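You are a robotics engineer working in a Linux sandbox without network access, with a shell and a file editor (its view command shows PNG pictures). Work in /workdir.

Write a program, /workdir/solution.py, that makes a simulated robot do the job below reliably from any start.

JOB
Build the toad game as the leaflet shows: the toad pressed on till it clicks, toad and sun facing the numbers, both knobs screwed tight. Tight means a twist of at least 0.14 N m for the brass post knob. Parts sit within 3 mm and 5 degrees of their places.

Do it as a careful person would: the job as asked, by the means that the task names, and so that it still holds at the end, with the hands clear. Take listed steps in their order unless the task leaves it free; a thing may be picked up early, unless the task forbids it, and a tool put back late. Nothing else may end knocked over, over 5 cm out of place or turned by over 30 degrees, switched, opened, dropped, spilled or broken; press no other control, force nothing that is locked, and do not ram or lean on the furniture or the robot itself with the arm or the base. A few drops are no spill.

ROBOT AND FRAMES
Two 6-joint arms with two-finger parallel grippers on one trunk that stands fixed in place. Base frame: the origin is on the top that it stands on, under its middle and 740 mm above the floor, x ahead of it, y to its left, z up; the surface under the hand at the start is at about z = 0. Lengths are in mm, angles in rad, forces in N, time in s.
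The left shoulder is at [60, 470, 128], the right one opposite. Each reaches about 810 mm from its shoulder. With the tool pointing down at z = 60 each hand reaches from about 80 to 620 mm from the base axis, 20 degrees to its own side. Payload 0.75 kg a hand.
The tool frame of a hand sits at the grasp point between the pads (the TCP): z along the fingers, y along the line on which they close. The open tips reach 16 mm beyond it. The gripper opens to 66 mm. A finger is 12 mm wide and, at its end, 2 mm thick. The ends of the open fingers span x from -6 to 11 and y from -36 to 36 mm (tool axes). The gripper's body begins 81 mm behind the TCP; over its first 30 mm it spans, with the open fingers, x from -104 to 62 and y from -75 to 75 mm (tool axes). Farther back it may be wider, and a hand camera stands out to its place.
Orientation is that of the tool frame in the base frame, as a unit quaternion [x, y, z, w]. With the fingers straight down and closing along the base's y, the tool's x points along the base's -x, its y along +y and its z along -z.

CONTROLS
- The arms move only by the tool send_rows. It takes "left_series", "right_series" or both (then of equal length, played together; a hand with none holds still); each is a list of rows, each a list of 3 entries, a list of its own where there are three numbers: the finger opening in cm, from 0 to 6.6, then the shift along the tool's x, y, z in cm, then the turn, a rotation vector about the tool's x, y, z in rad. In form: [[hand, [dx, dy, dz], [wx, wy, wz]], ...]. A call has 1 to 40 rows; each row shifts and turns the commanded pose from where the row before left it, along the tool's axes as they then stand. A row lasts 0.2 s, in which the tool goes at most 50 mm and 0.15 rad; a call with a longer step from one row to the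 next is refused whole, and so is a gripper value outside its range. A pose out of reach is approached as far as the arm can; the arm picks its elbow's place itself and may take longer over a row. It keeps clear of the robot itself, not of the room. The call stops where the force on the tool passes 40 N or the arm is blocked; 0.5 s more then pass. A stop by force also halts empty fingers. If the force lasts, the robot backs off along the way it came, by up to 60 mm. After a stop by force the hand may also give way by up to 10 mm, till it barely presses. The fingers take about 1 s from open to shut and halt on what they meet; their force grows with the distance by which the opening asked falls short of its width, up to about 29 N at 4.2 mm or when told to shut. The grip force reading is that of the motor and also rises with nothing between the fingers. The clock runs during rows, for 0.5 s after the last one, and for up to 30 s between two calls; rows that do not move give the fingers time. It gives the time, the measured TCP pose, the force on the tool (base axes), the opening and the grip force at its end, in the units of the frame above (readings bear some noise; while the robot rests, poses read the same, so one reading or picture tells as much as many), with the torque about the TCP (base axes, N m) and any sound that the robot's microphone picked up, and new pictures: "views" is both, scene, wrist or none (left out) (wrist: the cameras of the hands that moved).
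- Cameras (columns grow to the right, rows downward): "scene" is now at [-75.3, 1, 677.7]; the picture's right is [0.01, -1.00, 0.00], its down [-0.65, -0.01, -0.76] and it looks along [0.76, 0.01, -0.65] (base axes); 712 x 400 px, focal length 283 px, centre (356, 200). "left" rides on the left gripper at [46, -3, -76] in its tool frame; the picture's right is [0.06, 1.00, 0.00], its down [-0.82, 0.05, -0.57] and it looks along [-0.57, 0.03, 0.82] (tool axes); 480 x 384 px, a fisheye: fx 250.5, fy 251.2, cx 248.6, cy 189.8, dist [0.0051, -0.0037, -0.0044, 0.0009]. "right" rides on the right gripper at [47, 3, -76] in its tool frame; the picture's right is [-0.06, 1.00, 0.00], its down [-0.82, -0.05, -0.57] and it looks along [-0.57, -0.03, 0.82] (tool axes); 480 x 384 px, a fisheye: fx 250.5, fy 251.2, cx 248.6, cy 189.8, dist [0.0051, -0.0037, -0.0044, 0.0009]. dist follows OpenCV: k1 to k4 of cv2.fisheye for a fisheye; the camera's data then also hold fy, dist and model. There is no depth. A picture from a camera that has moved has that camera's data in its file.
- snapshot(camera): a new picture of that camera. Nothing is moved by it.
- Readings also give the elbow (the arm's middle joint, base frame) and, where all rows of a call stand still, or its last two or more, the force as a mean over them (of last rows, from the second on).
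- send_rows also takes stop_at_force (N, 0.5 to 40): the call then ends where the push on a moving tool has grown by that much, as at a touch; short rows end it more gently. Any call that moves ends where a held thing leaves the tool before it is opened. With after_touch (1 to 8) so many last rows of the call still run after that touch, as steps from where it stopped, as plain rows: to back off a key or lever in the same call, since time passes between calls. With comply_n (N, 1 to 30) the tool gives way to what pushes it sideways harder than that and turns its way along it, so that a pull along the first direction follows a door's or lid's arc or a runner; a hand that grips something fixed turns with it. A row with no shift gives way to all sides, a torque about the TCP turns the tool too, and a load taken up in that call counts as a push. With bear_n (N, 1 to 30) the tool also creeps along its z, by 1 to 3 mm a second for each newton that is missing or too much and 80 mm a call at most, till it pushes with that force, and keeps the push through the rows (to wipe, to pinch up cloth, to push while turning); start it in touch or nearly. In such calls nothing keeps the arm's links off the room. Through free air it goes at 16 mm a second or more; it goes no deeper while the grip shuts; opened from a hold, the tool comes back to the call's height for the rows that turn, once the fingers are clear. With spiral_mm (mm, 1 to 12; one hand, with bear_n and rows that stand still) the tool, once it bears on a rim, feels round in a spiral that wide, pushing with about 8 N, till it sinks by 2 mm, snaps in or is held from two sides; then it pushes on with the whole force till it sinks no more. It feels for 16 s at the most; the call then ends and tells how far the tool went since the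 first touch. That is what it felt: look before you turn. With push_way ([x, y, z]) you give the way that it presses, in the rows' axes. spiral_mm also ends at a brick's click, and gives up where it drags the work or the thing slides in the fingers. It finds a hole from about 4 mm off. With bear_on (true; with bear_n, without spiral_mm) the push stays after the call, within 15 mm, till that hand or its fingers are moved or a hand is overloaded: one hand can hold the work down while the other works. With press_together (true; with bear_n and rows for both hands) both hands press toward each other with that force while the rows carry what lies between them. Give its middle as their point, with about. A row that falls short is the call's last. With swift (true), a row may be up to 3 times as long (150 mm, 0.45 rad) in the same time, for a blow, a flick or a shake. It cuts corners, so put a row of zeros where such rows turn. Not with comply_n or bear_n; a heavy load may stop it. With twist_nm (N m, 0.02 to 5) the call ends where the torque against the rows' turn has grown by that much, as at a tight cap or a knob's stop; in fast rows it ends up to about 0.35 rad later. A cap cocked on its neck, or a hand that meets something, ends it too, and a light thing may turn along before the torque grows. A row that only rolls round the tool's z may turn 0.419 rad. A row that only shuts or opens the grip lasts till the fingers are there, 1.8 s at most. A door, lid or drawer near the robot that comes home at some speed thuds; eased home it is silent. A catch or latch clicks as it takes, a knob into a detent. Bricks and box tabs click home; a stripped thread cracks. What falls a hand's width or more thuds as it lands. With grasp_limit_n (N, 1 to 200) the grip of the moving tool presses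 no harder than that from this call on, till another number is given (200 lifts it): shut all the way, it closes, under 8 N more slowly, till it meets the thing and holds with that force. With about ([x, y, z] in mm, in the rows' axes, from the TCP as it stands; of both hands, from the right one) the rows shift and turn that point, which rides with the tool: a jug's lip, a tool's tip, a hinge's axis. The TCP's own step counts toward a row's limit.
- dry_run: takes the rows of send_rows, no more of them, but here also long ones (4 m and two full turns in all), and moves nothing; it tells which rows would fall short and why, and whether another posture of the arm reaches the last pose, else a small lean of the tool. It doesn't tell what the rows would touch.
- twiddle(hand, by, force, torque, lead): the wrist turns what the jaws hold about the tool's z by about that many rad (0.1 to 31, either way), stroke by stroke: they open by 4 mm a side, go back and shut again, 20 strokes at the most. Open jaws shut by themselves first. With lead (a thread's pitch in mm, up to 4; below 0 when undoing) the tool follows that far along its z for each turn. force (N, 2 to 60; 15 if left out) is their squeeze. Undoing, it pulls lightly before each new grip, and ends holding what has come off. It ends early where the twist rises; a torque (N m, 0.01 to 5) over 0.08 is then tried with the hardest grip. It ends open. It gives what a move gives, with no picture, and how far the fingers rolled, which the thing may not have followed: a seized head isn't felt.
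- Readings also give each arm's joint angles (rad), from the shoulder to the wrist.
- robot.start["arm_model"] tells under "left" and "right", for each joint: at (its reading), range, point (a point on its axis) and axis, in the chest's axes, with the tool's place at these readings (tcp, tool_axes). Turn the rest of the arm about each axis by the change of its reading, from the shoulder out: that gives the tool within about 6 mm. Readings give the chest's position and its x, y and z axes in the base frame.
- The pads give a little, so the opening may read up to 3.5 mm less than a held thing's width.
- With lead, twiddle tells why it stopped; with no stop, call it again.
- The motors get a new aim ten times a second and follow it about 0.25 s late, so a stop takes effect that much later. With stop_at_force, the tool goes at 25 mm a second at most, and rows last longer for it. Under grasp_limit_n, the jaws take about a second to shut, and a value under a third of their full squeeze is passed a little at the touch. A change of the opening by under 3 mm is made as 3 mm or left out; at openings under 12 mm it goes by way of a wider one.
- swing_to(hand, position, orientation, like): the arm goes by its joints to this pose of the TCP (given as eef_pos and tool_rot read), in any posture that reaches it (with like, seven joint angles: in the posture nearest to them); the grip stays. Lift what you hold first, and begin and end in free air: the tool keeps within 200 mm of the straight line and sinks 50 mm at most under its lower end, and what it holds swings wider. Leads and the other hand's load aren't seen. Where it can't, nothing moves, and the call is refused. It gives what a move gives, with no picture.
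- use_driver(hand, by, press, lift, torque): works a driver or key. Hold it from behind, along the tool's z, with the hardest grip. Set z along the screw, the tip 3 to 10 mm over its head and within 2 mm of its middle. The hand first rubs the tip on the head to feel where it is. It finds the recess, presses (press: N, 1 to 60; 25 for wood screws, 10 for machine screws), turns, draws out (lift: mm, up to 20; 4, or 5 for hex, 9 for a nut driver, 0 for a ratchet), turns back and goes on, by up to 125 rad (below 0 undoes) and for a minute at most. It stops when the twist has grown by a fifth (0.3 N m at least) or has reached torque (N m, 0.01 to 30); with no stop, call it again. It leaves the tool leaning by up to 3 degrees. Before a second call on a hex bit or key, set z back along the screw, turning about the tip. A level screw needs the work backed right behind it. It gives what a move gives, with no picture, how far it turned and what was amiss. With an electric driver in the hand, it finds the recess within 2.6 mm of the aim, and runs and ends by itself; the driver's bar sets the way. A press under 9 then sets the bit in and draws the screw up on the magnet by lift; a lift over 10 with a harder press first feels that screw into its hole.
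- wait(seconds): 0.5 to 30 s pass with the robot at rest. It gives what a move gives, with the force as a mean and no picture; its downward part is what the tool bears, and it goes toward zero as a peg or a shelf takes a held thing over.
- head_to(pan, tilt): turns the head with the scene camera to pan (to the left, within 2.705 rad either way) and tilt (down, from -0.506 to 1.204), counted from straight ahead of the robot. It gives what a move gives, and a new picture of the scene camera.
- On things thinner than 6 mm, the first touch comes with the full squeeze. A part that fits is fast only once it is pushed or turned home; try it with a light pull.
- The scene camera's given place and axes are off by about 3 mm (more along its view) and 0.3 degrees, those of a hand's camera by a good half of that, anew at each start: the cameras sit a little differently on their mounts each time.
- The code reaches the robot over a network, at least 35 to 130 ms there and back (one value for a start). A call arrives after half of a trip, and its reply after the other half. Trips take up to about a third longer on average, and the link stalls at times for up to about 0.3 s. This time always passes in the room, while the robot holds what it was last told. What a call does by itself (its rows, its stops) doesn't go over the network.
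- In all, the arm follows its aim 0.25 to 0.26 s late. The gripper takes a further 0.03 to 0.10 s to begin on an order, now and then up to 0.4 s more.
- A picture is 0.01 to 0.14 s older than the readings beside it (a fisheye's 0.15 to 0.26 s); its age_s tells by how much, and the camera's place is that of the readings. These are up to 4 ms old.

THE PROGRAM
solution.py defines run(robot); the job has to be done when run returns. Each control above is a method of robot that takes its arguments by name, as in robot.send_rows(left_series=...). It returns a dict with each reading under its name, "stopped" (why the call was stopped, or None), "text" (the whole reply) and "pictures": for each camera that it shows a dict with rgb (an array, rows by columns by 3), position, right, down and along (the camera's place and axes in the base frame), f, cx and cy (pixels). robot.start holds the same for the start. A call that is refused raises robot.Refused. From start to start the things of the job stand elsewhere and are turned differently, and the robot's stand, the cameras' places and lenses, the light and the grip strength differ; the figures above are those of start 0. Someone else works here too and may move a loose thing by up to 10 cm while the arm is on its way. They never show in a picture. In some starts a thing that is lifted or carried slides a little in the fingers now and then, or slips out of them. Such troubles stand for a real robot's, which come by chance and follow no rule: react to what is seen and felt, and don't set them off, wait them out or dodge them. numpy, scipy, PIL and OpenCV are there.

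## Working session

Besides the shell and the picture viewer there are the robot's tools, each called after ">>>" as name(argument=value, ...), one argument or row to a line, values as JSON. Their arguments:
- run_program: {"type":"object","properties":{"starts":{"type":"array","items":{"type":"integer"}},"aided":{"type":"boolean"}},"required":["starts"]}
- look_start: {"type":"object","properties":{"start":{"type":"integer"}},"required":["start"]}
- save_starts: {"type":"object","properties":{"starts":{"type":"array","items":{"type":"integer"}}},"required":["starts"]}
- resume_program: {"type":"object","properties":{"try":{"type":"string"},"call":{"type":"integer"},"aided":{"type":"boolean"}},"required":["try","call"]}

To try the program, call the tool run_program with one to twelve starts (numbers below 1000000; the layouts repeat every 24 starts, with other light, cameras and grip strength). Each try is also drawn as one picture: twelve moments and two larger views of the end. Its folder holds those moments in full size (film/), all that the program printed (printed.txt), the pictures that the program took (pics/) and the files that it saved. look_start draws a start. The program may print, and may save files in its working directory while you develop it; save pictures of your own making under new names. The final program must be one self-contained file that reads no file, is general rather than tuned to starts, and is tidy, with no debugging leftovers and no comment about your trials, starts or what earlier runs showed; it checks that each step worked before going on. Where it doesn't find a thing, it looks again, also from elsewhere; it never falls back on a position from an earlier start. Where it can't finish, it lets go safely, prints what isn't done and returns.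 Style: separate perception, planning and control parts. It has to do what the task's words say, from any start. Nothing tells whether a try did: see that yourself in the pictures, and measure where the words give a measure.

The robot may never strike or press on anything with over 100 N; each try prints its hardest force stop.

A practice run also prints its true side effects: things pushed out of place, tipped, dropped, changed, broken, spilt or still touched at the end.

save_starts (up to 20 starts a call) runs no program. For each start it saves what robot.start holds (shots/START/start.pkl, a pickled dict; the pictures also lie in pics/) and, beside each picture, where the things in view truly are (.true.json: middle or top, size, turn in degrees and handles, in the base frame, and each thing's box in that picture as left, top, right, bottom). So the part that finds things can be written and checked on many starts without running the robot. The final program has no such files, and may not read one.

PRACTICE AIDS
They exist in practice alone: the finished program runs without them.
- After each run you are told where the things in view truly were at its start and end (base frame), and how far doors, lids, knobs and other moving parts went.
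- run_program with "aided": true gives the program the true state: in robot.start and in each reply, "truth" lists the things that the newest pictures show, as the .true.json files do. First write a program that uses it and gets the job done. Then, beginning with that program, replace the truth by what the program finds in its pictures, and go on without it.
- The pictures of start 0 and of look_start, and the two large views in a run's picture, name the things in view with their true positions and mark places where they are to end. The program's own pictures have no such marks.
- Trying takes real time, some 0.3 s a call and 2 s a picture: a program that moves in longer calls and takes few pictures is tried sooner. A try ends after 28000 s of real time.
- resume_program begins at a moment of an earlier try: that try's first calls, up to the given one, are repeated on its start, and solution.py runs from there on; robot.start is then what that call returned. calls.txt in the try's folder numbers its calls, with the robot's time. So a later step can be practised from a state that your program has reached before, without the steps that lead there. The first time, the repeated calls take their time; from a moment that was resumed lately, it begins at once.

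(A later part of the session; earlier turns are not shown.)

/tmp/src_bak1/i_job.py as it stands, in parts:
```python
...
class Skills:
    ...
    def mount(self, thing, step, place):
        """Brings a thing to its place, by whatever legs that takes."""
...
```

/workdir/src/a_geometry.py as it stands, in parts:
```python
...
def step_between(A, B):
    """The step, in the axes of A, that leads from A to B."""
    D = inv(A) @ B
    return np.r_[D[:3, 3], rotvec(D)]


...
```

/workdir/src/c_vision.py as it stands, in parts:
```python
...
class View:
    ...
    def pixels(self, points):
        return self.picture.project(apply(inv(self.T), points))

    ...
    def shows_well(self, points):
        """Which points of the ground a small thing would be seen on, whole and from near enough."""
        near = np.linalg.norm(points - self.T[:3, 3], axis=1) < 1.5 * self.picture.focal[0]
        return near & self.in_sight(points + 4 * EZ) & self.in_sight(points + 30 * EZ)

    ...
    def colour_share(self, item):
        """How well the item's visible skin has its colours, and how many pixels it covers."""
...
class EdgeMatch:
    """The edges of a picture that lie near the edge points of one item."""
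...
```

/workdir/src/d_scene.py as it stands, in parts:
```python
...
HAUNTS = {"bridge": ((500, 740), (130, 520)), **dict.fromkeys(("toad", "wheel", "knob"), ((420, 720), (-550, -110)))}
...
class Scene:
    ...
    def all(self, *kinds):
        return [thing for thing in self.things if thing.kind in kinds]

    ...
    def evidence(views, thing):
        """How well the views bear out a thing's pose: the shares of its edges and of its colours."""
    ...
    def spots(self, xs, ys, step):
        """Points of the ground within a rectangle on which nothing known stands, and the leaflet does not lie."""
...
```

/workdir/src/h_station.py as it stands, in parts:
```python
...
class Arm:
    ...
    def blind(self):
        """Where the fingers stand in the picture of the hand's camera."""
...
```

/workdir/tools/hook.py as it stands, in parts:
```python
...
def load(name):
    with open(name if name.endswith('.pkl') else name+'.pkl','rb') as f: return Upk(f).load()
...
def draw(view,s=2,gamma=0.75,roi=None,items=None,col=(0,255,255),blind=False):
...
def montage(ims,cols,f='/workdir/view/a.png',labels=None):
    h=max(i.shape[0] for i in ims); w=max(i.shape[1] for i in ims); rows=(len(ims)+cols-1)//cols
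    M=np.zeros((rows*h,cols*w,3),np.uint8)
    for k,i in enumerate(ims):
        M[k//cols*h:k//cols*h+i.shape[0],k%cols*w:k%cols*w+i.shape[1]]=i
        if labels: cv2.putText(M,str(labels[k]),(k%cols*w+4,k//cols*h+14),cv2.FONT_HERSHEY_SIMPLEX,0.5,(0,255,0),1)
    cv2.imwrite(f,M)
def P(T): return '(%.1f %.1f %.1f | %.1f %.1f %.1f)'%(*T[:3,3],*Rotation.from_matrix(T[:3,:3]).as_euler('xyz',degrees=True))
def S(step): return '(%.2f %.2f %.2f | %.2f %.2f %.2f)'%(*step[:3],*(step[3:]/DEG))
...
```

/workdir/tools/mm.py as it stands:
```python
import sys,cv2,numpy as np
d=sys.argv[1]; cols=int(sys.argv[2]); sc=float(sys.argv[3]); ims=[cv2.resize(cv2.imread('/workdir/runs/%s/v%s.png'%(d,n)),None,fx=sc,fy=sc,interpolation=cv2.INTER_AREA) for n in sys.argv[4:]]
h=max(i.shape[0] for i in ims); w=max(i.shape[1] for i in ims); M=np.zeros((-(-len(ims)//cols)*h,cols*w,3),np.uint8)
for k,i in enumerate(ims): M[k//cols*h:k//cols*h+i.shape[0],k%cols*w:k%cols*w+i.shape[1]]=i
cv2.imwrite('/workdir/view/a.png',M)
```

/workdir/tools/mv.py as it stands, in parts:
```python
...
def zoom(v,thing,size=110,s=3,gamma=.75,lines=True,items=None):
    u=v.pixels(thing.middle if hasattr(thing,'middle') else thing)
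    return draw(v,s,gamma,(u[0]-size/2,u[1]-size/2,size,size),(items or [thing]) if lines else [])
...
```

```bash
cd /workdir; python3 tools/mm.py 042_start130 2 0.7 043 046 018 021 && echo ok; cat runs/043_start124/log.txt | cut -c1-200 | grep -v "^\[[0-9 ]*\] *true\|CHECKP" | awk -F'[][ ]' '($2>700)'
```

```text
ok
[706 1101 1367] watch x 0.5..0.5 y -0.6..0.0 z 0.1..0.2 | x 0.0..0.0 y -0.3..0.2 z 0.2..0.5 [0.94 0.93]
[706 1101 1368] sight side board True [0.94 0.93] (435.1 180.7 66.3 | -0.1 -0.1 0.4) x 0.0..0.0 y -0.3..0.2 z 0.2..0.4
[706 1101 1368] ===== build_in side board
[707 1101 1370] table [('cabinet', 0.93), ('deck tray', 0.95), ('leaflet', 0.79), ('board tray', 0.93)]
[707 1101 1370] ROUTE side board left hand over 10.7 pad[76  0 27] lean30 w6 (399.7 -90.6 174.4 | -20.8 -0.4 85.5) pad[ 0  0 41] lean15 w6
[712 1116 1380] sight side board True [0.94 0.94] (484.0 357.6 5.0 | 0.0 -0.0 90.4) 
[715 1119 1383] sight side board True [0.96 0.94] (485.5 357.7 5.0 | -0.0 -0.0 91.4) 
[719 1124 1387] fingers 0 [4.8]
[722 1126 1390] sight side board True [0.92 0.88] (485.7 360.0 26.9 | 0.2 -2.0 91.6) 
[722 1126 1390] ROUTE side board left hand over 9.3 pad[75 -1 25] lean32 w5 (399.7 -90.6 174.4 | -20.8 -0.4 85.5) pad[ 0  0 41] lean15 w6
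[728 1144 1413] sight side board True [0.93 0.86] (397.3 -94.5 178.1 | -20.7 1.6 84.6) 
[731 1147 1418] sight side board True [0.91 0.86] (398.0 -96.2 176.7 | -20.7 2.4 84.5) 
[735 1152 1425] fingers 0 [4.8]
[738 1156 1430] ROUTE side board right fit 1.4 pad[ 0  0 40] lean15 w5 (436.7 -63.7 66.0 | 0.0 -0.0 0.4) None
[743 1172 1453] sight side board True [0.88 0.72] (442.2 -63.9 120.8 | -0.1 -4.1 0.7) 
[750 1186 1476] in hand (-0.18 -1.02 -0.19 | -0.36 -0.13 -0.39)
[750 1186 1477] sight side board True [0.87 0.9 ] (442.4 -64.3 122.1 | 0.1 -5.5 0.5) 
[750 1186 1477] observed 3 x 5.4..6.3 y -0.5..0.1 z 47.2..65.0 (0.17 -1.60 0.25 | 0.04 -0.19 -0.38) [0.91 0.81]
[757 1194 1488] watch x -0.8..-0.8 y -1.1..-0.6 z 40.6..41.2 | x -0.3..-0.3 y -1.8..-1.6 z 41.0..41.4 [0.85 0.89]
[764 1200 1498] watch x 0.2..0.2 y -1.0..-0.4 z 41.1..41.4 | x 0.3..0.3 y -0.1..0.1 z 41.6..42.2 [0.87 0.88]
[765 1203 1502] lowered (-0.58 0.03 0.12 | 0.18 -0.28 -0.04) [7.8 9.3 1.3]
[769 1206 1510] watch x -0.8..-0.8 y 0.0..0.2 z 32.3..33.2 | x -0.7..-0.7 y -0.4..-0.3 z 31.8..33.3 [0.84 0.89]
[770 1208 1517] lowered (-0.09 -0.34 -1.78 | -0.02 -0.24 -0.24) [ 1.7  0.9 10.6]
[770 1208 1517] INSERTED side board x -0.6..-0.6 y -0.0..0.7 z -1.2..-0.4
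[776 1213 1527] watch x -0.6..-0.6 y -0.0..0.7 z -1.2..-0.4 | x -0.6..-0.6 y 0.8..1.2 z -0.3..-0.1 [0.94 0.95]
[776 1213 1528] sight side board True [0.93 0.95] (434.3 -62.7 65.9 | 1.6 0.0 0.4) x -0.6..-0.6 y 0.9..1.3 z -0.3..-0.0
[776 1213 1528] ===== build_in knob
[777 1213 1530] table [('cabinet', 0.93), ('deck tray', 0.94), ('leaflet', 0.79), ('board tray', 0.94)]
[777 1213 1539] ROUTE knob right rest 28.8 pad[ 0  3 13] lean20 w25 (437.5 -10.0 66.0 | 0.0 0.0 -105.0) None
[777 1213 1540] ROUTE knob right fit 2.4 pad[-1 -3 12] lean0 w25 (335.0 -66.5 106.0 | -0.0 -0.0 30.1) None
[777 1213 1540] ROUTE knob left fit 2.1 pad[-3 -1 12] lean0 w25 (334.4 182.7 106.0 | 0.0 -0.0 -29.9) None
[777 1213 1550] ROUTE knob left rest 29.3 pad[-3  0 13] lean20 w25 (432.5 10.0 66.0 | 0.0 0.0 105.0) None
[777 1213 1550] ROUTE knob left fit 2.1 pad[-3 -1 12] lean0 w25 (334.4 182.7 106.0 | 0.0 -0.0 -29.9) None
[781 1244 1571] sight knob True [0.84 0.95] (295.0 326.3 0.0 | -0.0 0.0 -29.5) 
[784 1246 1574] sight knob True [0.84 0.96] (295.4 326.3 0.0 | -0.0 -0.0 -29.3) 
[788 1251 1578] fingers 0 [24.0]
[791 1254 1582] sight knob True [0.84 0.96] (293.3 328.7 25.8 | -0.2 0.8 -29.3) 
[791 1254 1583] ROUTE knob left fit 0.7 pad[-2 -2 10] lean0 w24 (337.0 175.3 106.0 | 0.0 -0.0 -58.7) None
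[794 1258 1590] sight knob True [0.88 0.96] (337.9 173.9 133.8 | 0.3 -1.1 -58.5) 
[801 1272 1611] in hand (-0.05 -1.27 1.36 | -5.40 4.46 0.05)
[801 1272 1612] sight knob True [0.64 0.9 ] (336.3 172.7 133.9 | -2.8 -0.1 -58.1) 
[801 1272 1612] observed 3 x 7.9..7.9 y -3.3..-2.9 z 27.9..28.0 (0.93 1.07 -3.33 | -0.09 -4.87 -0.51) [0.86 0.87]
[801 1272 1612] PRINT Trouble: the knob sits askew in the hand.
[804 1277 1619] table [('cabinet', 0.94), ('deck tray', 0.94), ('leaflet', 0.75), ('board tray', 0.91)]
[804 1277 1619] ROUTE knob left fit 1.4 pad[ 0 -1  7] lean3 w24 (334.9 182.2 106.0 | 0.0 0.0 -74.7) None
[804 1277 1626] ROUTE knob left hand over 41.3 pad[ 0 -1  7] lean3 w24 (396.4 -2.7 193.8 | -12.2 46.8 140.8) pad[0 0 5] lean90 w25
[804 1277 1626] ROUTE knob left fit 1.4 pad[ 0 -1  7] lean3 w24 (334.9 182.2 106.0 | 0.0 0.0 -74.7) None
[807 1288 1640] sight knob True [0.83 0.95] (336.0 181.6 131.9 | 0.9 -0.5 -74.9) 
[813 1298 1657] in hand (0.19 0.16 -0.50 | -1.10 1.75 0.06)
[813 1298 1658] sight knob True [0.8  0.91] (334.9 181.7 131.9 | 1.9 -0.1 -75.3) 
[813 1298 1658] observed 3 x 0.4..0.4 y 1.3..1.6 z 25.8..25.9 (1.09 1.42 0.02 | -1.98 -8.13 -0.34) [0.91 0.76]
[820 1306 1670] watch x -1.1..-1.1 y -0.5..-0.5 z 14.0..14.0 | x -1.1..-1.0 y -0.2..-0.1 z 14.8..14.8 [0.69 0.89]
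[827 1312 1680] watch x -0.1..-0.1 y -0.1..-0.0 z 14.3..14.3 | x -0.0..0.0 y 0.2..0.2 z 14.7..14.7 [0.8  0.91]
[828 1315 1684] lowered (-0.48 0.41 -1.70 | -0.21 0.06 -0.03) [ 1.5 -1.2  9.5]
[832 1317 1692] watch x 0.1..0.2 y 0.6..0.6 z 6.7..6.7 | x -0.6..-0.4 y 0.2..0.3 z 7.2..7.2 [0.82 0.92]
[833 1319 1695] lowered (0.09 0.38 -4.27 | 0.08 -0.20 0.04) [ 3.3 -1.6  5.2]
[833 1319 1695] INSERTED knob x -0.4..-0.3 y 0.3..0.3 z 7.3..7.3
[843 1338 1720] fingers 0 [24.5]
[848 1345 1738] stroke False 6.2 False
[853 1352 1745] fingers 0 [24.2]
[857 1359 1761] stroke False 5.4 False
[863 1366 1768] fingers 0 [24.5]
[867 1373 1785] stroke False 4.8 False
[872 1379 1792] fingers 0 [25.4]
[876 1387 1810] stroke False 3.9 False
[881 1393 1818] fingers 0 [25.4]
[885 1400 1837] stroke False 3.2 False
[890 1407 1845] fingers 0 [25.4]
[894 1420 1878] stroke False 2.3 False
[898 1425 1885] fingers 0 [25.4]
[902 1437 1916] stroke False 1.9 False
[907 1444 1922] fingers 0 [24.5]
[909 1452 1941] REPLY send_rows stopped in row 27 (left hand): the torque grew by the amount asked; the commanded pose is now the measured one | ["left joints allow a turn about the tool's z of: [1.74
[916 1458 1953] tighten True 0.26
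[918 1460 1956] stroke True 0.9 False
[923 1466 1962] fingers 0 [24.2]
[925 1468 1966] REPLY send_rows stopped in row 3 (left hand): the torque grew by the amount asked; the commanded pose is now the measured one | ["left joints allow a turn about the tool's z of: [5.411
[928 1470 1971] tighten True 0.27
[930 1472 1974] stroke True 0.3 True
[933 1476 1976] ===== build_in knob
[935 1477 1978] table [('cabinet', 0.94), ('deck tray', 0.95), ('leaflet', 0.77), ('board tray', 0.93)]
[935 1477 1978] ROUTE knob right fit 2.4 pad[ 0 -3 12] lean0 w25 (334.5 -65.8 106.0 | -0.0 -0.0 30.5) None
[939 1484 1983] sight knob True [0.84 0.81] (541.3 -397.4 0.0 | -0.0 -0.0 0.3) 
[942 1487 1985] sight knob True [0.83 0.84] (541.3 -396.8 0.0 | -0.0 0.0 0.5) 
[946 1491 1988] fingers 0 [25.4]
[949 1494 1991] sight knob True [0.83 0.95] (541.2 -396.8 23.2 | 0.1 -0.0 0.1) 
[949 1494 1992] ROUTE knob right fit 1.2 pad[ 0 -3  9] lean0 w25 (333.3 -67.9 106.0 | 0.0 0.0 -60.1) None
[952 1500 1998] sight knob True [0.83 0.96] (333.2 -65.7 136.2 | -0.4 -0.0 -59.8) 
[959 1512 2014] sight knob True [0.76 0.91] (332.1 -66.2 136.9 | -0.4 -1.0 -59.8) 
[959 1512 2014] observed 3 x -1.8..-1.6 y -1.4..-1.4 z 30.9..30.9 (-2.06 -0.03 -0.70 | 1.13 0.41 0.03) [0.87 0.75]
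[966 1519 2023] watch x -0.4..-0.4 y -0.3..-0.2 z 14.8..14.8 | x -0.2..-0.2 y -0.4..-0.2 z 14.9..14.9 [0.79 0.93]
[967 1522 2026] lowered (-0.12 0.10 -2.89 | -0.12 0.06 -0.02) [4.8 7.6 4. ]
[971 1524 2033] watch x -0.1..-0.0 y 0.1..0.1 z 7.9..7.9 | x -0.1..0.0 y -0.2..0.2 z 7.7..7.7 [0.79 0.94]
[972 1527 2037] lowered (-0.38 0.24 -4.77 | -0.15 -0.18 0.18) [3.8 3.9 3.9]
[972 1527 2037] INSERTED knob x -0.1..-0.1 y 0.1..0.1 z 7.8..7.8
[982 1544 2054] fingers 0 [24.0]
[987 1551 2068] stroke False 7.1 False
[993 1559 2074] fingers 0 [25.0]
[998 1567 2089] stroke False 5.7 False
[1004 1574 2094] fingers 0 [24.7]
[1008 1581 2107] stroke False 5.2 False
[1014 1588 2113] fingers 0 [25.7]
[1018 1596 2127] stroke False 4.5 False
[1023 1602 2133] fingers 0 [25.7]
[1027 1609 2144] stroke False 3.3 False
[1031 1615 2149] fingers 0 [25.9]
[1035 1625 2167] stroke False 2.6 False
[1040 1631 2173] fingers 0 [25.2]
[1044 1641 2193] stroke False 2.0 False
[1049 1647 2199] fingers 0 [24.5]
[1051 1652 2209] REPLY send_rows stopped in row 15 (right hand): the torque grew by the amount asked; the commanded pose is now the measured one | ["right joints allow a turn about the tool's z of: [3
[1055 1655 2215] tighten True 0.23
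[1057 1657 2218] stroke True 1.1 False
[1063 1663 2223] fingers 0 [25.4]
[1065 1666 2227] REPLY send_rows stopped in row 3 (right hand): the torque grew by the amount asked; the commanded pose is now the measured one | ["right joints allow a turn about the tool's z of: [5.
[1068 1668 2231] tighten True 0.31
[1070 1670 2234] stroke True 0.9 True
[1073 1673 2236] ===== clear_hands ()
[1074 1681 2240] PRINT open {} calls 1074 t 1681 real 2240
```

View /workdir/view/a.png

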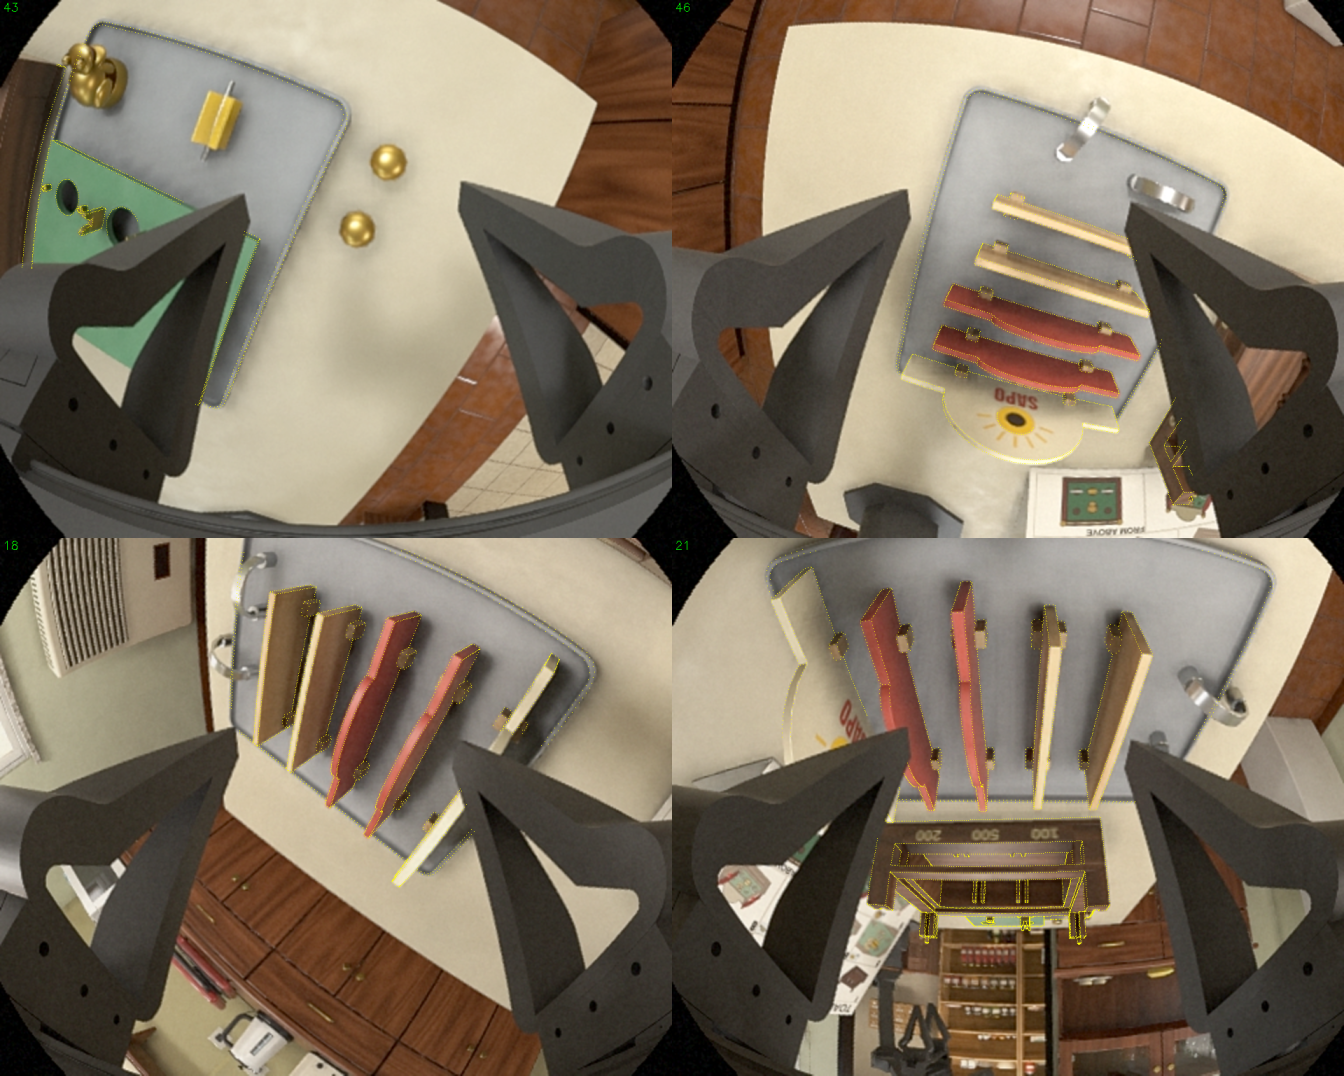

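```bash
cd /workdir; cat tools/mv.py; cat src/c_vision.py
```

```text
import glob
for _f in sorted(glob.glob('/workdir/src/*.py'))+['/workdir/tools/hook.py']: exec(compile(open(_f).read(),_f,'exec'))
def tool_of(st,h): return pose(Rotation.from_quat(st[h+'_tool_rot']).as_matrix(),st[h+'_eef_pos'])
def onplane(pic,T,px,axis,val):
    r=pic.rays(px)@T[:3,:3].T; t=(val-T[axis,3])/r[...,axis]; return T[:3,3]+t[...,None]*r
def gridded(pic,s=2,roi=None,gamma=0.5,step=20):
    x0,y0,w,h=roi or (0,0,pic.width,pic.height)
    im=(255*(pic.rgb[y0:y0+h,x0:x0+w,::-1]/255.)**gamma).astype(np.uint8); im=cv2.resize(im,None,fx=s,fy=s,interpolation=cv2.INTER_CUBIC)
    for x in range(-(-x0//step)*step,x0+w,step):
        cv2.putText(im,str(x),(int((x-x0+.5)*s)-10,10),0,0.33,(0,255,255),1)
        for y in range(-(-y0//step)*step,y0+h,step): cv2.circle(im,(int((x-x0+.5)*s),int((y-y0+.5)*s)),1,(0,0,255),-1)
    for y in range(-(-y0//step)*step,y0+h,step): cv2.putText(im,str(y),(0,int((y-y0+.5)*s)+4),0,0.33,(0,255,255),1)
    return im
def rectify(v,T,a,b,axes='xz',at=0.0,s=4,gamma=.7,step=10):
    A,B=np.meshgrid(np.arange(a[0],a[1],1/s),np.arange(b[1],b[0],-1/s)); Q=np.full(A.shape+(3,),float(at)); Q[...,'xyz'.index(axes[0])]=A; Q[...,'xyz'.index(axes[1])]=B
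    im=cv2.remap(v.picture.rgb[:,:,::-1].copy(),v.pixels(apply(T,Q)).astype(np.float32),None,cv2.INTER_CUBIC); im=(255*(im/255.)**gamma).astype(np.uint8)
    for x in range(int(np.ceil(a[0]/step))*step,a[1],step):
        for y in range(int(np.ceil(b[0]/step))*step,b[1],step): cv2.circle(im,(int((x-a[0])*s),int((b[1]-y)*s)),2 if x%(5*step)==0 and y%(5*step)==0 else 1,(255,0,0) if x==0 or y==0 else (0,255,0),-1)
    return im
def zoom(v,thing,size=110,s=3,gamma=.75,lines=True,items=None):
    u=v.pixels(thing.middle if hasattr(thing,'middle') else thing)
    return draw(v,s,gamma,(u[0]-size/2,u[1]-size/2,size,size),(items or [thing]) if lines else [])
def truth_poses(things):
    out=[]
    for t in things:
        k=KN.get(t['name']) or ('board tray' if t['centre'][1]>0 else 'deck tray'); sh=SHAPES[k]; c=t['centre']
        T=flat(c[0],c[1],t['yaw']*DEG,t['foot_top_z'][0])@shift(-sh.centre[0],-sh.centre[1])
        out.append((k,T,t['tilt']))
    return out
def layout(s):
    th={}
    for n in (s%24,s%24+24):
      for f in glob.glob(f'/workdir/shots/{n}/pics/000_*.true.json'):
        for t in json.load(open(f))['things']:
            if not any(k[0]==t['name'] and norm(np.subtract(k[1],t['centre']))<4 for k in th): th[(t['name'],tuple(t['centre']))]=t
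    out=truth_poses(th.values()); ks=[o[0] for o in out]; get=lambda k:[o[1] for o in out if o[0]==k][0]
    if 'board tray' not in ks: out.append(('board tray',get('sun board')@shift(0,-122,-5),0))
    if 'deck tray' not in ks: out.append(('deck tray',get('deck')@shift(0,-50,-23),0))
    if 'leaflet' not in ks: out.append(('leaflet',flat(200,0,90*DEG),0))
    return out
class Fake:
    Refused=Exception
    def __init__(s,n): s.start=pickle.load(open(f'/workdir/shots/{n}/start.pkl','rb'))
    def snapshot(s,camera): return s.start
def bundle(pairs,free,build,Pm,names,spreads,sd=2.0):
    from scipy.spatial import cKDTree
    col={l:6*k for k,l in enumerate(free)}; n=6*len(free); N=n+len(names); P0=dict(Pm)
    stiff=np.concatenate([np.r_[np.broadcast_to(mm,3),np.broadcast_to(dg,3)*DEG] for mm,dg in free.values()])**-2.0
    for sp in spreads:
        sh=build(Pm); Dp=[]
        for k in names:
            Q=dict(Pm); Q[k]+=0.01; s2=build(Q); d,j=cKDTree(s2.point).query(sh.point); dd=(s2.point[j]-sh.point)/0.01; dd[d>0.05]=0; Dp.append(dd)
        Dp=np.array(Dp); H=np.diag(np.r_[stiff,np.full(len(names),sd**-2)]); g=np.r_[stiff*np.concatenate([step_between(l.T,l.home) for l in free]),[(P0[k]-Pm[k])/sd**2 for k in names]]; ee=[]
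        for v,it,tag in pairs:
            if tag: it.shape=sh
        for v,it,tag in pairs:
            m=EdgeMatch(v,it)
            if not len(m.points): continue
            m.seek(math.ceil(2.5*sp)); miss,share,local=m.residuals(sp); cam=v.T
            pull=np.einsum('ni,nij->nj',m.normal,v.picture.slopes(local))@cam[:3,:3].T
            Jm=np.zeros((len(miss),N)); link_slopes(it.chain,1,apply(cam,local),pull,col,Jm); link_slopes(v.chain,-1,apply(cam,local),pull,col,Jm)
            if tag: Jm[:,n:]=np.einsum('knj,nj->nk',Dp[:,m.index],pull@it.T[:3,:3]); ee.append(support([m]))
            W=Jm.T*(share*m.extent/(10*sp**2)); H+=W@Jm; g+=W@miss
        C=np.linalg.inv(H); st=C@g
        for l,k in col.items(): l.T=l.T@step_pose(st[k:k+6])
        for k,d in zip(names,st[n:]): Pm[k]+=float(d)
    sh=build(Pm)
    for v,it,tag in pairs:
        if tag: it.shape=sh
    print('support %.2f'%np.mean(ee),' '.join('%s=%.2f(%.2f)'%(k,Pm[k],s) for k,s in zip(names,np.sqrt(np.diag(C)[n:]))))
# =============================================================================
# PERCEPTION: pictures, and models fitted to their edges and colours
# =============================================================================
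# Ranges of log(red / green), log(blue / green) and log(green), each taken relative to the table top.
COLOURS = {
    "wood": ((0.11, 0.62), (-0.6, 0.15), (-4.0, -0.25)), "pale": ((0.06, 0.5), (-0.6, -0.04), (-2.0, 0.4)),
    "red": ((0.5, 2.5), (-0.6, 0.35), (-4.0, 0.0)), "green": ((-1.2, -0.25), (-0.5, 0.15), (-3.0, 0.3)),
    "brass": ((-0.1, 0.45), (-3.0, -0.33), (-2.5, 0.5)), "yellow": ((-0.1, 0.3), (-3.0, -0.38), (-1.6, 0.5)),
    "cream": ((-0.06, 0.12), (-0.25, 0.06), (-1.1, 0.5)), "grey": ((-0.2, 0.0), (0.07, 0.32), (-1.2, 0.2)),
    "chrome": ((-0.25, 0.13), (-0.17, 0.4), (-2.2, 1.5)),
}


class Picture:
    """One picture with its lens; points are given in the camera's frame (right, down, along)."""

    def __init__(self, data):
        self.rgb = np.asarray(data["rgb"])
        self.height, self.width = self.rgb.shape[:2]
        self.focal = np.array([data["f"], data.get("fy", data["f"])], float)
        self.middle = np.array([data["cx"], data["cy"]], float) - 0.5
        self.lens = np.asarray(data["dist"], float) if data.get("model") == "fisheye" else None
        axes = Rotation.from_matrix(np.c_[data["right"], data["down"], data["along"]]).as_matrix()
        self.reported = pose(axes, data["position"])
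        tone = np.sqrt(self.rgb.astype(np.float32) / 255 + 0.02)
        self.tone = cv2.GaussianBlur(tone, (0, 0), 0.6)
        self.white = np.array([190.0, 172.0, 140.0])
        self._maps = {}

    def colour_map(self, colour):
        """How well each pixel fits a colour, from 0 to 1."""
        if colour not in self._maps:
            red, green, blue = np.log((cv2.GaussianBlur(self.rgb.astype(np.float32), (0, 0), 0.7) + 2) / self.white).T
            fits = [np.clip(0.5 + np.minimum(value - low, high - value) / fade, 0, 1)
                    for value, (low, high), fade in zip((red - green, blue - green, green), COLOURS[colour], (0.08, 0.1, 0.3))]
            fits += [self.standing_out().T] if colour == "chrome" else []
            self._maps[colour] = np.ascontiguousarray(np.prod(fits, axis=0).T, np.float32)
        return self._maps[colour]

    def standing_out(self):
        """How far each pixel differs from the ground round it, from 0 to 1."""
        tone = np.minimum(250 * self.tone, 255).astype(np.uint8)
        differences = [250 * self.tone - 0.5 - cv2.medianBlur(tone, size) for size in (31, 71)]
        contrast = np.max([np.abs(d).mean(2) + 2 * np.abs(d[..., 0] - d[..., 2]) for d in differences], axis=0)
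        return cv2.GaussianBlur(np.clip((contrast - 8) / 14, 0, 1), (0, 0), 0.8)

    def edge_maps(self, blur):
        """For eight directions, by how much each pixel is more of an edge than its surroundings."""
        if blur not in self._maps:
            smooth = cv2.GaussianBlur(self.tone, (0, 0), 0.6)
            gx, gy = (cv2.Sobel(smooth, cv2.CV_32F, dx, 1 - dx, scale=1 / 8) for dx in (1, 0))
            xx, xy, yy = (gx * gx).mean(2), (gx * gy).mean(2), (gy * gy).mean(2)
            angle, strength = 0.5 * np.arctan2(2 * xy, xx - yy), (xx + yy) / (xx + yy + 0.015 ** 2)
            layers = [(strength * np.cos(angle - k * math.pi / 8) ** 8).astype(np.float32) for k in range(8)]
            self._maps[blur] = np.array([cv2.GaussianBlur(a, (0, 0), blur) - cv2.GaussianBlur(a, (0, 0), 3 * blur + 2) for a in layers]) * blur
        return self._maps[blur]

    def _bend(self, angle):
        k, square = self.lens, angle * angle
        return angle * (1 + square * (k[0] + square * (k[1] + square * (k[2] + square * k[3]))))

    def project(self, points):
        if self.lens is None:
            return points[..., :2] / np.maximum(points[..., 2:], 1.0) * self.focal + self.middle
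        side = np.maximum(np.hypot(points[..., 0], points[..., 1]), 1e-9)
        bent = self._bend(np.minimum(np.arctan2(side, points[..., 2]), 1.7))
        return points[..., :2] * (bent / side)[..., None] * self.focal + self.middle

    def rays(self, pixels):
        plane = (np.asarray(pixels, float) - self.middle) / self.focal
        if self.lens is None:
            return unit(np.concatenate([plane, np.ones_like(plane[..., :1])], axis=-1))
        bent = np.maximum(np.linalg.norm(plane, axis=-1, keepdims=True), 1e-9)
        angle = bent.copy()
        for _ in range(4):
            angle += bent - self._bend(angle)
        return np.concatenate([plane / bent * np.sin(angle), np.cos(angle)], axis=-1)

    def slopes(self, points):
        """How the pixels change with the points: n x 2 x 3."""
        here = self.project(points)
        return np.stack([(self.project(points + 0.01 * axis) - here) / 0.01 for axis in np.eye(3)], axis=-1)

    def grid(self, step):
        """Every so many pixels, as rows by columns by 2."""
        return np.stack(np.meshgrid(np.arange(0, self.width, step), np.arange(0, self.height, step)), axis=-1) + (step - 1) / 2

    def contains(self, pixels, margin=3):
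        inside = np.all((pixels >= margin) & (pixels <= np.array([self.width, self.height]) - 1 - margin), axis=-1)
        if self.lens is None:
            return inside
        return inside & (np.linalg.norm(pixels - self.middle, axis=-1) < 262 - margin)


def lookup(image, pixels):
    """The image at the pixels (... x 2), interpolated."""
    grid = pixels.reshape(-1, 2).astype(np.float32)
    count = len(grid)
    grid = np.resize(grid, (count // 512 + 1, 512, 2)) if count else np.zeros((1, 512, 2), np.float32)
    values = cv2.remap(image, grid, None, cv2.INTER_LINEAR, borderMode=cv2.BORDER_REPLICATE)
    return values.reshape(-1, *image.shape[2:])[:count].reshape(pixels.shape[:-1] + image.shape[2:])


class Link:
    """A pose that a fit may change; it is drawn back to its home."""
    pinned = False

    def __init__(self, T):
        self.set(T)
        self.covariance = np.zeros((6, 6))

    def set(self, T):
        self.T, self.home, self.pinned = T.copy(), T.copy(), False

    def accept(self, looseness):
        """Moves the home, unless it is pinned, to where a fit has put the link, along the axes on which it is loose."""
        loose = np.r_[np.broadcast_to(looseness[0], 3) > 0.4, np.broadcast_to(looseness[1], 3) > 0.4]
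        self.home = self.home @ step_pose(step_between(self.home, self.T) * loose * (not self.pinned))


def chain_pose(chain):
    return functools.reduce(np.matmul, [link.T for link in chain], np.eye(4))


class Item:
    """A shape at the end of a chain of links."""

    def __init__(self, shape, chain):
        self.shape, self.chain = shape, list(chain)

    @property
    def T(self):
        return chain_pose(self.chain)


class View:
    """A picture, the links to its camera, the items that may show in it, where it is blind, and its loose links."""

    def __init__(self, picture, chain, items=(), blind=None, free=()):
        self.picture, self.chain, self.items, self.free = picture, list(chain), list(items), dict(free)
        self.blind = np.zeros((picture.height, picture.width), np.uint8) if blind is None else blind

    @property
    def T(self):
        return chain_pose(self.chain)

    def pixels(self, points):
        return self.picture.project(apply(inv(self.T), points))

    def first_hits(self, rays, items):
        """For rays from the camera (base axes), how many of their lengths away the nearest of some items lies."""
        eye, nearest = self.T[:3, 3], np.full(len(rays), np.inf)
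        for item in items:
            back = inv(item.T)
            nearest = np.minimum(nearest, item.shape.hit(apply(back, eye), rays @ back[:3, :3].T))
        return nearest

    def in_sight(self, points):
        """Which points of the base frame the picture shows."""
        local = apply(inv(self.T), points)
        pixels = self.picture.project(local)
        shown = self.picture.contains(pixels) & (local[:, 2] > 5) & (lookup(self.blind, pixels) == 0)
        rays = points[shown] - self.T[:3, 3]
        shown[shown] = self.first_hits(rays, self.items) > 1 - 0.6 / np.linalg.norm(rays, axis=1)
        return shown

    def shows_well(self, points):
        """Which points of the ground a small thing would be seen on, whole and from near enough."""
        near = np.linalg.norm(points - self.T[:3, 3], axis=1) < 1.5 * self.picture.focal[0]
        return near & self.in_sight(points + 4 * EZ) & self.in_sight(points + 30 * EZ)

    def depth_map(self, items, step=3):
        """How far each pixel sees among some items; 0 where the picture is blind."""
        grid = self.picture.grid(step)
        depth = self.first_hits(self.picture.rays(grid.reshape(-1, 2)) @ self.T[:3, :3].T, items).reshape(grid.shape[:2])
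        depth = np.where(self.picture.contains(grid), depth, 0).repeat(step, 0).repeat(step, 1)
        return np.where(self.blind, 0, depth[:self.picture.height, :self.picture.width])

    def others(self, item):
        return [other for other in self.items if other.chain[-1] is not item.chain[-1]]

    def room_for(self, item):
        """How far each pixel sees without an item; 0 where it shows another thing of the same shape."""
        others = self.others(item)
        twins = self.depth_map([other for other in others if other.shape is item.shape])
        return np.where(ndimage.minimum_filter(np.where(twins > 0, twins, np.inf), 5) < np.inf, 0, self.depth_map(others))

    def unexplained(self, item):
        """1 for each pixel, but 0 near the edges of things other than an item."""
        mask = np.ones(self.blind.shape, np.uint8)
        for other in self.others(item):
            index, shape = self.edges(other)[0], other.shape
            points = shape.point[index] + np.linspace(-0.4, 0.4, 5)[:, None, None] * shape.direction[index] * shape.length[index, None]
            pixels = self.pixels(apply(other.T, points.reshape(-1, 3)))
            column, row = np.round(pixels[self.picture.contains(pixels)]).astype(int).T
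            mask[row, column] = 0
        return cv2.erode(mask, np.ones((3, 3), np.uint8))

    def edges(self, item):
        """The item's visible edge points: their index and the number of pixels that each stands for."""
        shape = item.shape
        to_camera = inv(self.T) @ item.T
        sight = unit(inv(to_camera)[:3, 3] - shape.point)
        a, b = np.sum(sight * shape.normal_a, axis=1), np.sum(sight * shape.normal_b, axis=1)
        index = np.flatnonzero(np.where(shape.soft, a * b < 0, (a > 0) | (b > 0)))
        index = index[self.in_sight(apply(item.T, shape.point[index] + 0.1 * (shape.normal_a[index] + shape.normal_b[index])))]
        ends = [self.picture.project(apply(to_camera, shape.point[index] + k * shape.direction[index])) for k in (0, 1)]
        return index, np.linalg.norm(ends[1] - ends[0], axis=1) * shape.length[index]

    def colour_share(self, item):
        """How well the item's visible skin has its colours, and how many pixels it covers."""
        shape, T = item.shape, item.T
        stride = len(shape.skin) // 600 + 1
        skin, normal, colours = shape.skin[::stride], shape.skin_normal[::stride], shape.skin_colour[::stride]
        sight = apply(inv(T), self.T[:3, 3]) - skin
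        facing = np.sum(unit(sight) * normal, axis=1)
        shown = (facing > 0.15) & np.isin(colours, list(COLOURS))
        shown[shown] = self.in_sight(apply(T, skin[shown] + 0.3 * normal[shown]))
        area = stride * facing * (2 * shape.spacing * self.picture.focal[0]) ** 2 / np.sum(sight ** 2, axis=1)
        pixels = self.pixels(apply(T, skin))
        good = sum(area[mine] @ lookup(self.picture.colour_map(colour), pixels[mine])
                   for colour in set(colours[shown]) for mine in [shown & (colours == colour)])
        return good / max(area[shown].sum(), 1e-9), area[shown].sum()


class EdgeMatch:
    """The edges of a picture that lie near the edge points of one item."""
    CANDIDATES = 4

    def __init__(self, view, item):
        self.view, self.item = view, item
        self.index, self.extent = view.edges(item)
        self.points = item.shape.point[self.index]

    def seek(self, reach):
        view = self.view
        to_camera = inv(view.T) @ self.item.T
        self.origin = view.picture.project(apply(to_camera, self.points))
        tangent = unit(view.picture.project(apply(to_camera, self.points + self.item.shape.direction[self.index])) - self.origin)
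        self.normal = np.c_[-tangent[:, 1], tangent[:, 0]]
        offsets = np.arange(-reach - 1.5, reach + 1.6, 0.5)
        line = self.origin[:, None] + offsets[:, None] * self.normal[:, None]
        profile = sum(lookup(view.picture.tone, line + k * tangent[:, None]) for k in (-1.5, 0, 1.5)) / 3
        slope = np.sqrt(np.mean((profile[:, 2:] - profile[:, :-2]) ** 2, axis=2))
        before, here, after = slope[:, :-2], slope[:, 1:-1], slope[:, 2:]
        strength = np.where((here > before) & (here >= after), here, 0)
        place = offsets[2:-2] + 0.25 * (before - after) / np.minimum(before - 2 * here + after, -1e-9)
        best = np.argsort(-strength, axis=1)[:, :self.CANDIDATES]
        strength = np.take_along_axis(strength, best, 1)
        self.offset = np.where(strength > 0, np.take_along_axis(place, best, 1), 0)
        self.trust = strength ** 2 / (strength ** 2 + 0.012 ** 2) * np.sqrt(np.minimum(strength / 0.05, 1))

    def residuals(self, spread):
        """For each point: the way to the edge in pixels, how much it counts, and the point in the camera's frame."""
        local = apply(inv(self.view.T) @ self.item.T, self.points)
        misses = self.offset - np.sum((self.view.picture.project(local) - self.origin) * self.normal, axis=1)[:, None]
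        shares = self.trust * np.exp(-0.5 * (misses / spread) ** 2)
        total = shares.sum(1)
        return (shares * misses).sum(1) / (total + 1e-9), total / (total + 0.15), local

    def borne_out(self):
        """The length in pixels of the item's edges that the picture bears out."""
        return float(self.residuals(0.7)[1] @ self.extent) / 0.87


def link_slopes(chain, sign, world, pull, columns, jacobian):
    """Adds how the residuals change with each free link of a chain."""
    T = np.eye(4)
    for link in chain:
        T = T @ link.T
        if link in columns:
            rows = np.c_[pull @ T[:3, :3], np.cross(world - T[:3, 3], pull) @ T[:3, :3]]
            jacobian[:, columns[link]:columns[link] + 6] += sign * rows


COARSE_FIT, FINE_FIT = (4.0, 2.8, 1.8, 1.1, 0.7), (2.0, 1.1, 0.7)


def fit(sightings, free, spreads=FINE_FIT):
    """Moves the free links so that the items' edges meet those in the pictures.

    Sightings pair a view with an item; `free` tells for each link how far it may stray from its home,
    in mm and in degrees about its own axes. The spreads are the pixel tolerances of the rounds.
    """
    columns = {link: 6 * k for k, link in enumerate(free)}
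    stiffness = np.concatenate([np.r_[np.broadcast_to(mm, 3), np.broadcast_to(deg, 3) * DEG] for mm, deg in free.values()]) ** -2.0
    for k, spread in enumerate(spreads):
        if k == 0 or spread == 1.1:
            matches = [EdgeMatch(view, item) for view, item in sightings]
        for match in matches:
            match.seek(math.ceil(2.5 * spread))
        for _ in range(3):
            hessian = np.diag(stiffness)
            push = stiffness * np.concatenate([step_between(link.T, link.home) for link in free])
            for match in matches:
                if not len(match.points):
                    continue
                miss, share, local = match.residuals(spread)
                camera = match.view.T
                pull = np.einsum("ni,nij->nj", match.normal, match.view.picture.slopes(local)) @ camera[:3, :3].T
                jacobian = np.zeros((len(miss), len(push)))
                link_slopes(match.item.chain, 1, apply(camera, local), pull, columns, jacobian)
                link_slopes(match.view.chain, -1, apply(camera, local), pull, columns, jacobian)
                weighted = jacobian.T * (share * match.extent / (10 * spread ** 2))
                hessian += weighted @ jacobian
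                push += weighted @ miss
            covariance = np.linalg.inv(hessian)
            step = covariance @ push
            for link, column in columns.items():
                link.T = link.T @ step_pose(step[column:column + 6])
                link.covariance = covariance[column:column + 6, column:column + 6]
    return matches


def support(matches):
    """The share of the visible edges that the pictures bear out; little that is visible counts for little."""
    return sum(match.borne_out() for match in matches) / (sum(match.extent.sum() for match in matches) + 12)


def pose_scores(picture, depth, fresh, shape, poses, count, blur):
    """For poses of a shape in the camera's frame: the sums of its edge and colour fits, and of their weights."""
    def seen(points):
        local = apply(poses, points).astype(np.float32)
        pixels = picture.project(local)
        column = np.clip(pixels[..., 0] + 0.5, 0, picture.width - 1).astype(int)
        row = np.clip(pixels[..., 1] + 0.5, 0, picture.height - 1).astype(int)
        return local, pixels, row, column, (local[..., 2] > 5) & (np.linalg.norm(local, axis=-1) < depth[row, column] + 5)

    def facing(points, normals):
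        return eyes @ normals.T - np.sum(points * normals, axis=1)

    eyes, random, sums = inv(poses)[:, :3, 3], np.random.default_rng(0), np.zeros((4, len(poses)))
    odds = shape.length * np.where(shape.soft, 0.5, 1)
    k = random.choice(len(odds), count * (4 if shape.soft.mean() > 0.5 else 1), p=odds / odds.sum())
    local, pixels, row, column, shown = seen(shape.point[k])
    a, b = facing(shape.point[k], shape.normal_a[k]), facing(shape.point[k], shape.normal_b[k])
    weight = shown * np.where(shape.soft[k], 2.0 * (a * b < 0), (a > 0) | (b > 0))
    along = picture.project(local + shape.direction[k] @ np.swapaxes(poses[:, :3, :3], 1, 2)) - pixels
    layer = np.round(np.arctan2(along[..., 1], along[..., 0]) * 8 / math.pi + 4).astype(int) % 8
    sums[0], sums[1] = np.sum(weight * fresh[row, column] * picture.edge_maps(blur)[layer, row, column], axis=1), weight.sum(1)
    for colour in set(shape.skin_colour) & set(COLOURS):
        mine = np.flatnonzero(shape.skin_colour == colour)
        k = random.choice(mine, math.ceil(count * len(mine) / len(shape.skin)))
        _, _, row, column, shown = seen(shape.skin[k])
        weight = shown * np.maximum(facing(shape.skin[k], shape.skin_normal[k]), 0) / np.linalg.norm(eyes, axis=1)[:, None]
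        sums[2] += np.sum(weight * picture.colour_map(colour)[row, column], axis=1)
        sums[3] += weight.sum(1)
    return sums


def ranks_within(groups):
    """For each entry, how many earlier ones belong to the same group."""
    order, ranks = np.argsort(groups, kind="stable"), np.zeros(len(groups), int)
    ranks[order] = np.arange(len(groups)) - np.searchsorted(groups[order], groups[order])
    return ranks


def best_poses(views, item, poses, keep, blur=1.6, cell=1e4):
    """Those of many poses of an item that suit the views best: no two of them alike, and few from one cell of the table."""
    def spread(poses, each):
        cells = np.floor(apply(poses, [shape.centre])[:, 0, :2] / cell + 0.5) @ (1000, 1)
        return poses[np.argsort(ranks_within(cells) // each, kind="stable")]

    shape = item.shape
    masks = [(view.room_for(item), view.unexplained(item) if shape.radius < 50 else view.blind == 0) for view in views]
    for count, survivors in ((24, len(poses) // 12 + 300), (90, 300), (400, 300)):
        sums = np.hstack([sum(pose_scores(view.picture, *mask, shape, inv(view.T) @ poses[k:k + 1500], count, blur)
                              for view, mask in zip(views, masks)) for k in range(0, len(poses), 1500)])
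        scores = sums[0] / (sums[1] + 0.15 * count) + 0.8 * sums[2] / (sums[3] + 0.04 * count)
        poses = spread(poses[np.argsort(-scores)], survivors // 20)[:survivors]
    chosen, corners = [], np.array(list(itertools.product(*zip(shape.low, shape.high))))
    while len(poses) and len(chosen) < 6 * keep:
        chosen.append(poses[0])
        apart = np.min([np.linalg.norm(apply(poses, corners) - apply(poses[0] @ S, corners), axis=-1).max(1) for S in shape.symmetries], axis=0)
        poses = poses[apart > 5 + 0.08 * shape.radius]
    return spread(np.array(chosen), 2)[:keep]
```

```bash
cd /workdir; cat > /tmp/t1.py <<'E'
exec(open('/workdir/tools/mv.py').read())
J=load('runs/042_start130/c46')
sc=J.scene
for b in sc.all('bridge'): print(P(b.T))
b=sc.all('bridge')[1]
ims=[]
for n in ('003','018','021','046'):
    v=load('runs/042_start130/v'+n)
    print(n,v.pixels(b.middle),sc.evidence([v],b), EdgeMatch(v,b).extent.sum(), v.colour_share(b), v.shows_well(sc.spots(*HAUNTS['bridge'],20)).mean())
    ims+= [zoom(v,b,110,3),zoom(v,b,110,3,lines=False)]
montage(ims,4)
E
python3 /tmp/t1.py
```

```text
(680.8 345.8 3.9 | -0.3 5.2 -24.0)
(512.8 502.2 1.1 | -11.7 0.1 164.9)
003 [167.07 164.74] (np.float64(0.031170441396324), np.float64(0.0019504673992810466)) 136.37813435225365 (np.float64(0.002031862744186562), np.float64(119.81443174331227)) 0.0
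018 [241.19 214.65] (np.float64(0.032451294950662624), np.float64(0.0013286627028773355)) 231.175433407679 (np.float64(0.0013439569979974608), np.float64(434.3654586372487)) 0.17857142857142858
021 [179.11 -52.84] (np.float64(0.0), np.float64(0.0)) 0.0 (0.0, np.float64(0.0)) 0.39732142857142855
046 [147.96 201.29] (np.float64(0.7852744244257885), np.float64(0.8372004517222091)) 48.408248832076346 (np.float64(0.921189832851044), np.float64(49.83966070889312)) 0.5982142857142857
```

View /workdir/view/a.png

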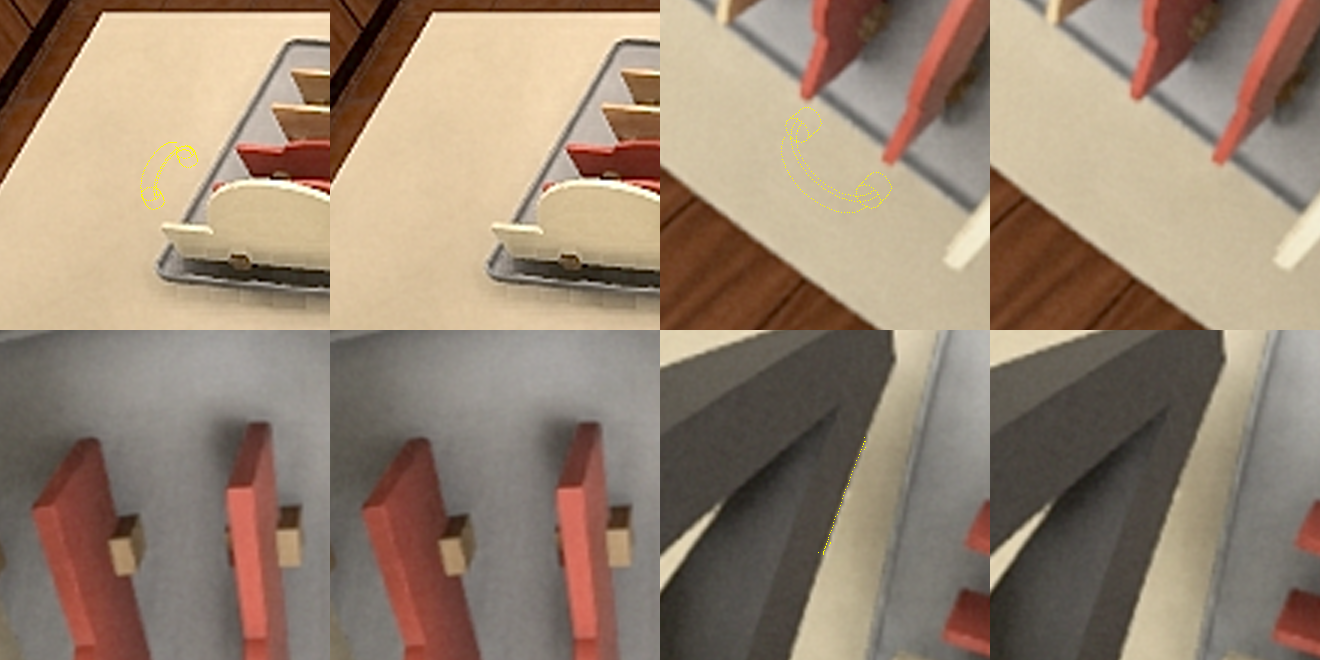

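```bash
cd /workdir; cat > /tmp/t1.py <<'E'
exec(open('/workdir/tools/mv.py').read())
ims=[]
for run,c,ns in (('042_start130','c46',('046','043')),('043_start124','c337',('442','414'))):
    J=load('runs/%s/%s'%(run,c))
    for a in J.station.arms: print(run,a.side,S(step_between(a.nominal_mount,a.mount.T)))
    for n in ns:
        v=load('runs/%s/v%s'%(run,n))
        im=draw(v,2,0.5,items=[])
        cs,_=cv2.findContours(cv2.resize(v.blind.astype(np.uint8),None,fx=2,fy=2,interpolation=0),cv2.RETR_LIST,cv2.CHAIN_APPROX_NONE)
        cv2.drawContours(im,cs,-1,(0,0,255),1); ims.append(im[200:])
montage(ims,2)
E
python3 /tmp/t1.py; sed -n 440,470p runs/043_start124/calls.txt; ls runs/043_start124/*.pkl | grep "/c" | tr '\n' ' '
```

```text
042_start130 left (0.59 -0.86 -1.48 | -0.02 -0.02 -0.02)
042_start130 right (-0.76 0.83 -2.69 | -0.03 -0.11 -0.06)
043_start124 left (0.73 -1.27 -1.30 | 0.05 0.06 0.00)
043_start124 right (-0.07 -0.21 -0.04 | 0.09 0.02 0.03)
440 745.6 s send_rows
441 746.7 s wait
442 746.8 s snapshot
443 748.8 s send_rows
444 749.9 s wait
445 750.0 s snapshot
446 751.8 s send_rows
447 752.8 s send_rows
448 753.6 s send_rows
449 754.5 s send_rows
450 755.3 s send_rows
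451 757.1 s send_rows
452 758.3 s wait
453 758.4 s snapshot
454 759.7 s send_rows
455 760.6 s send_rows
456 761.7 s wait
457 761.8 s snapshot
458 763.5 s send_rows
459 764.6 s wait
460 764.8 s snapshot
461 766.4 s send_rows
462 767.5 s send_rows
463 768.4 s send_rows
464 769.6 s send_rows
465 771.1 s send_rows
466 772.2 s wait
467 772.3 s snapshot
468 774.9 s send_rows
469 776.0 s wait
470 776.2 s snapshot
runs/043_start124/c0.pkl runs/043_start124/c1073.pkl runs/043_start124/c157.pkl runs/043_start124/c225.pkl runs/043_start124/c282.pkl runs/043_start124/c337.pkl runs/043_start124/c408.pkl runs/043_start124/c46.pkl runs/043_start124/c503.pkl runs/043_start124/c545.pkl runs/043_start124/c605.pkl runs/043_start124/c656.pkl runs/043_start124/c706.pkl runs/043_start124/c776.pkl runs/043_start124/c93.pkl runs/043_start124/c933.pkl 
```

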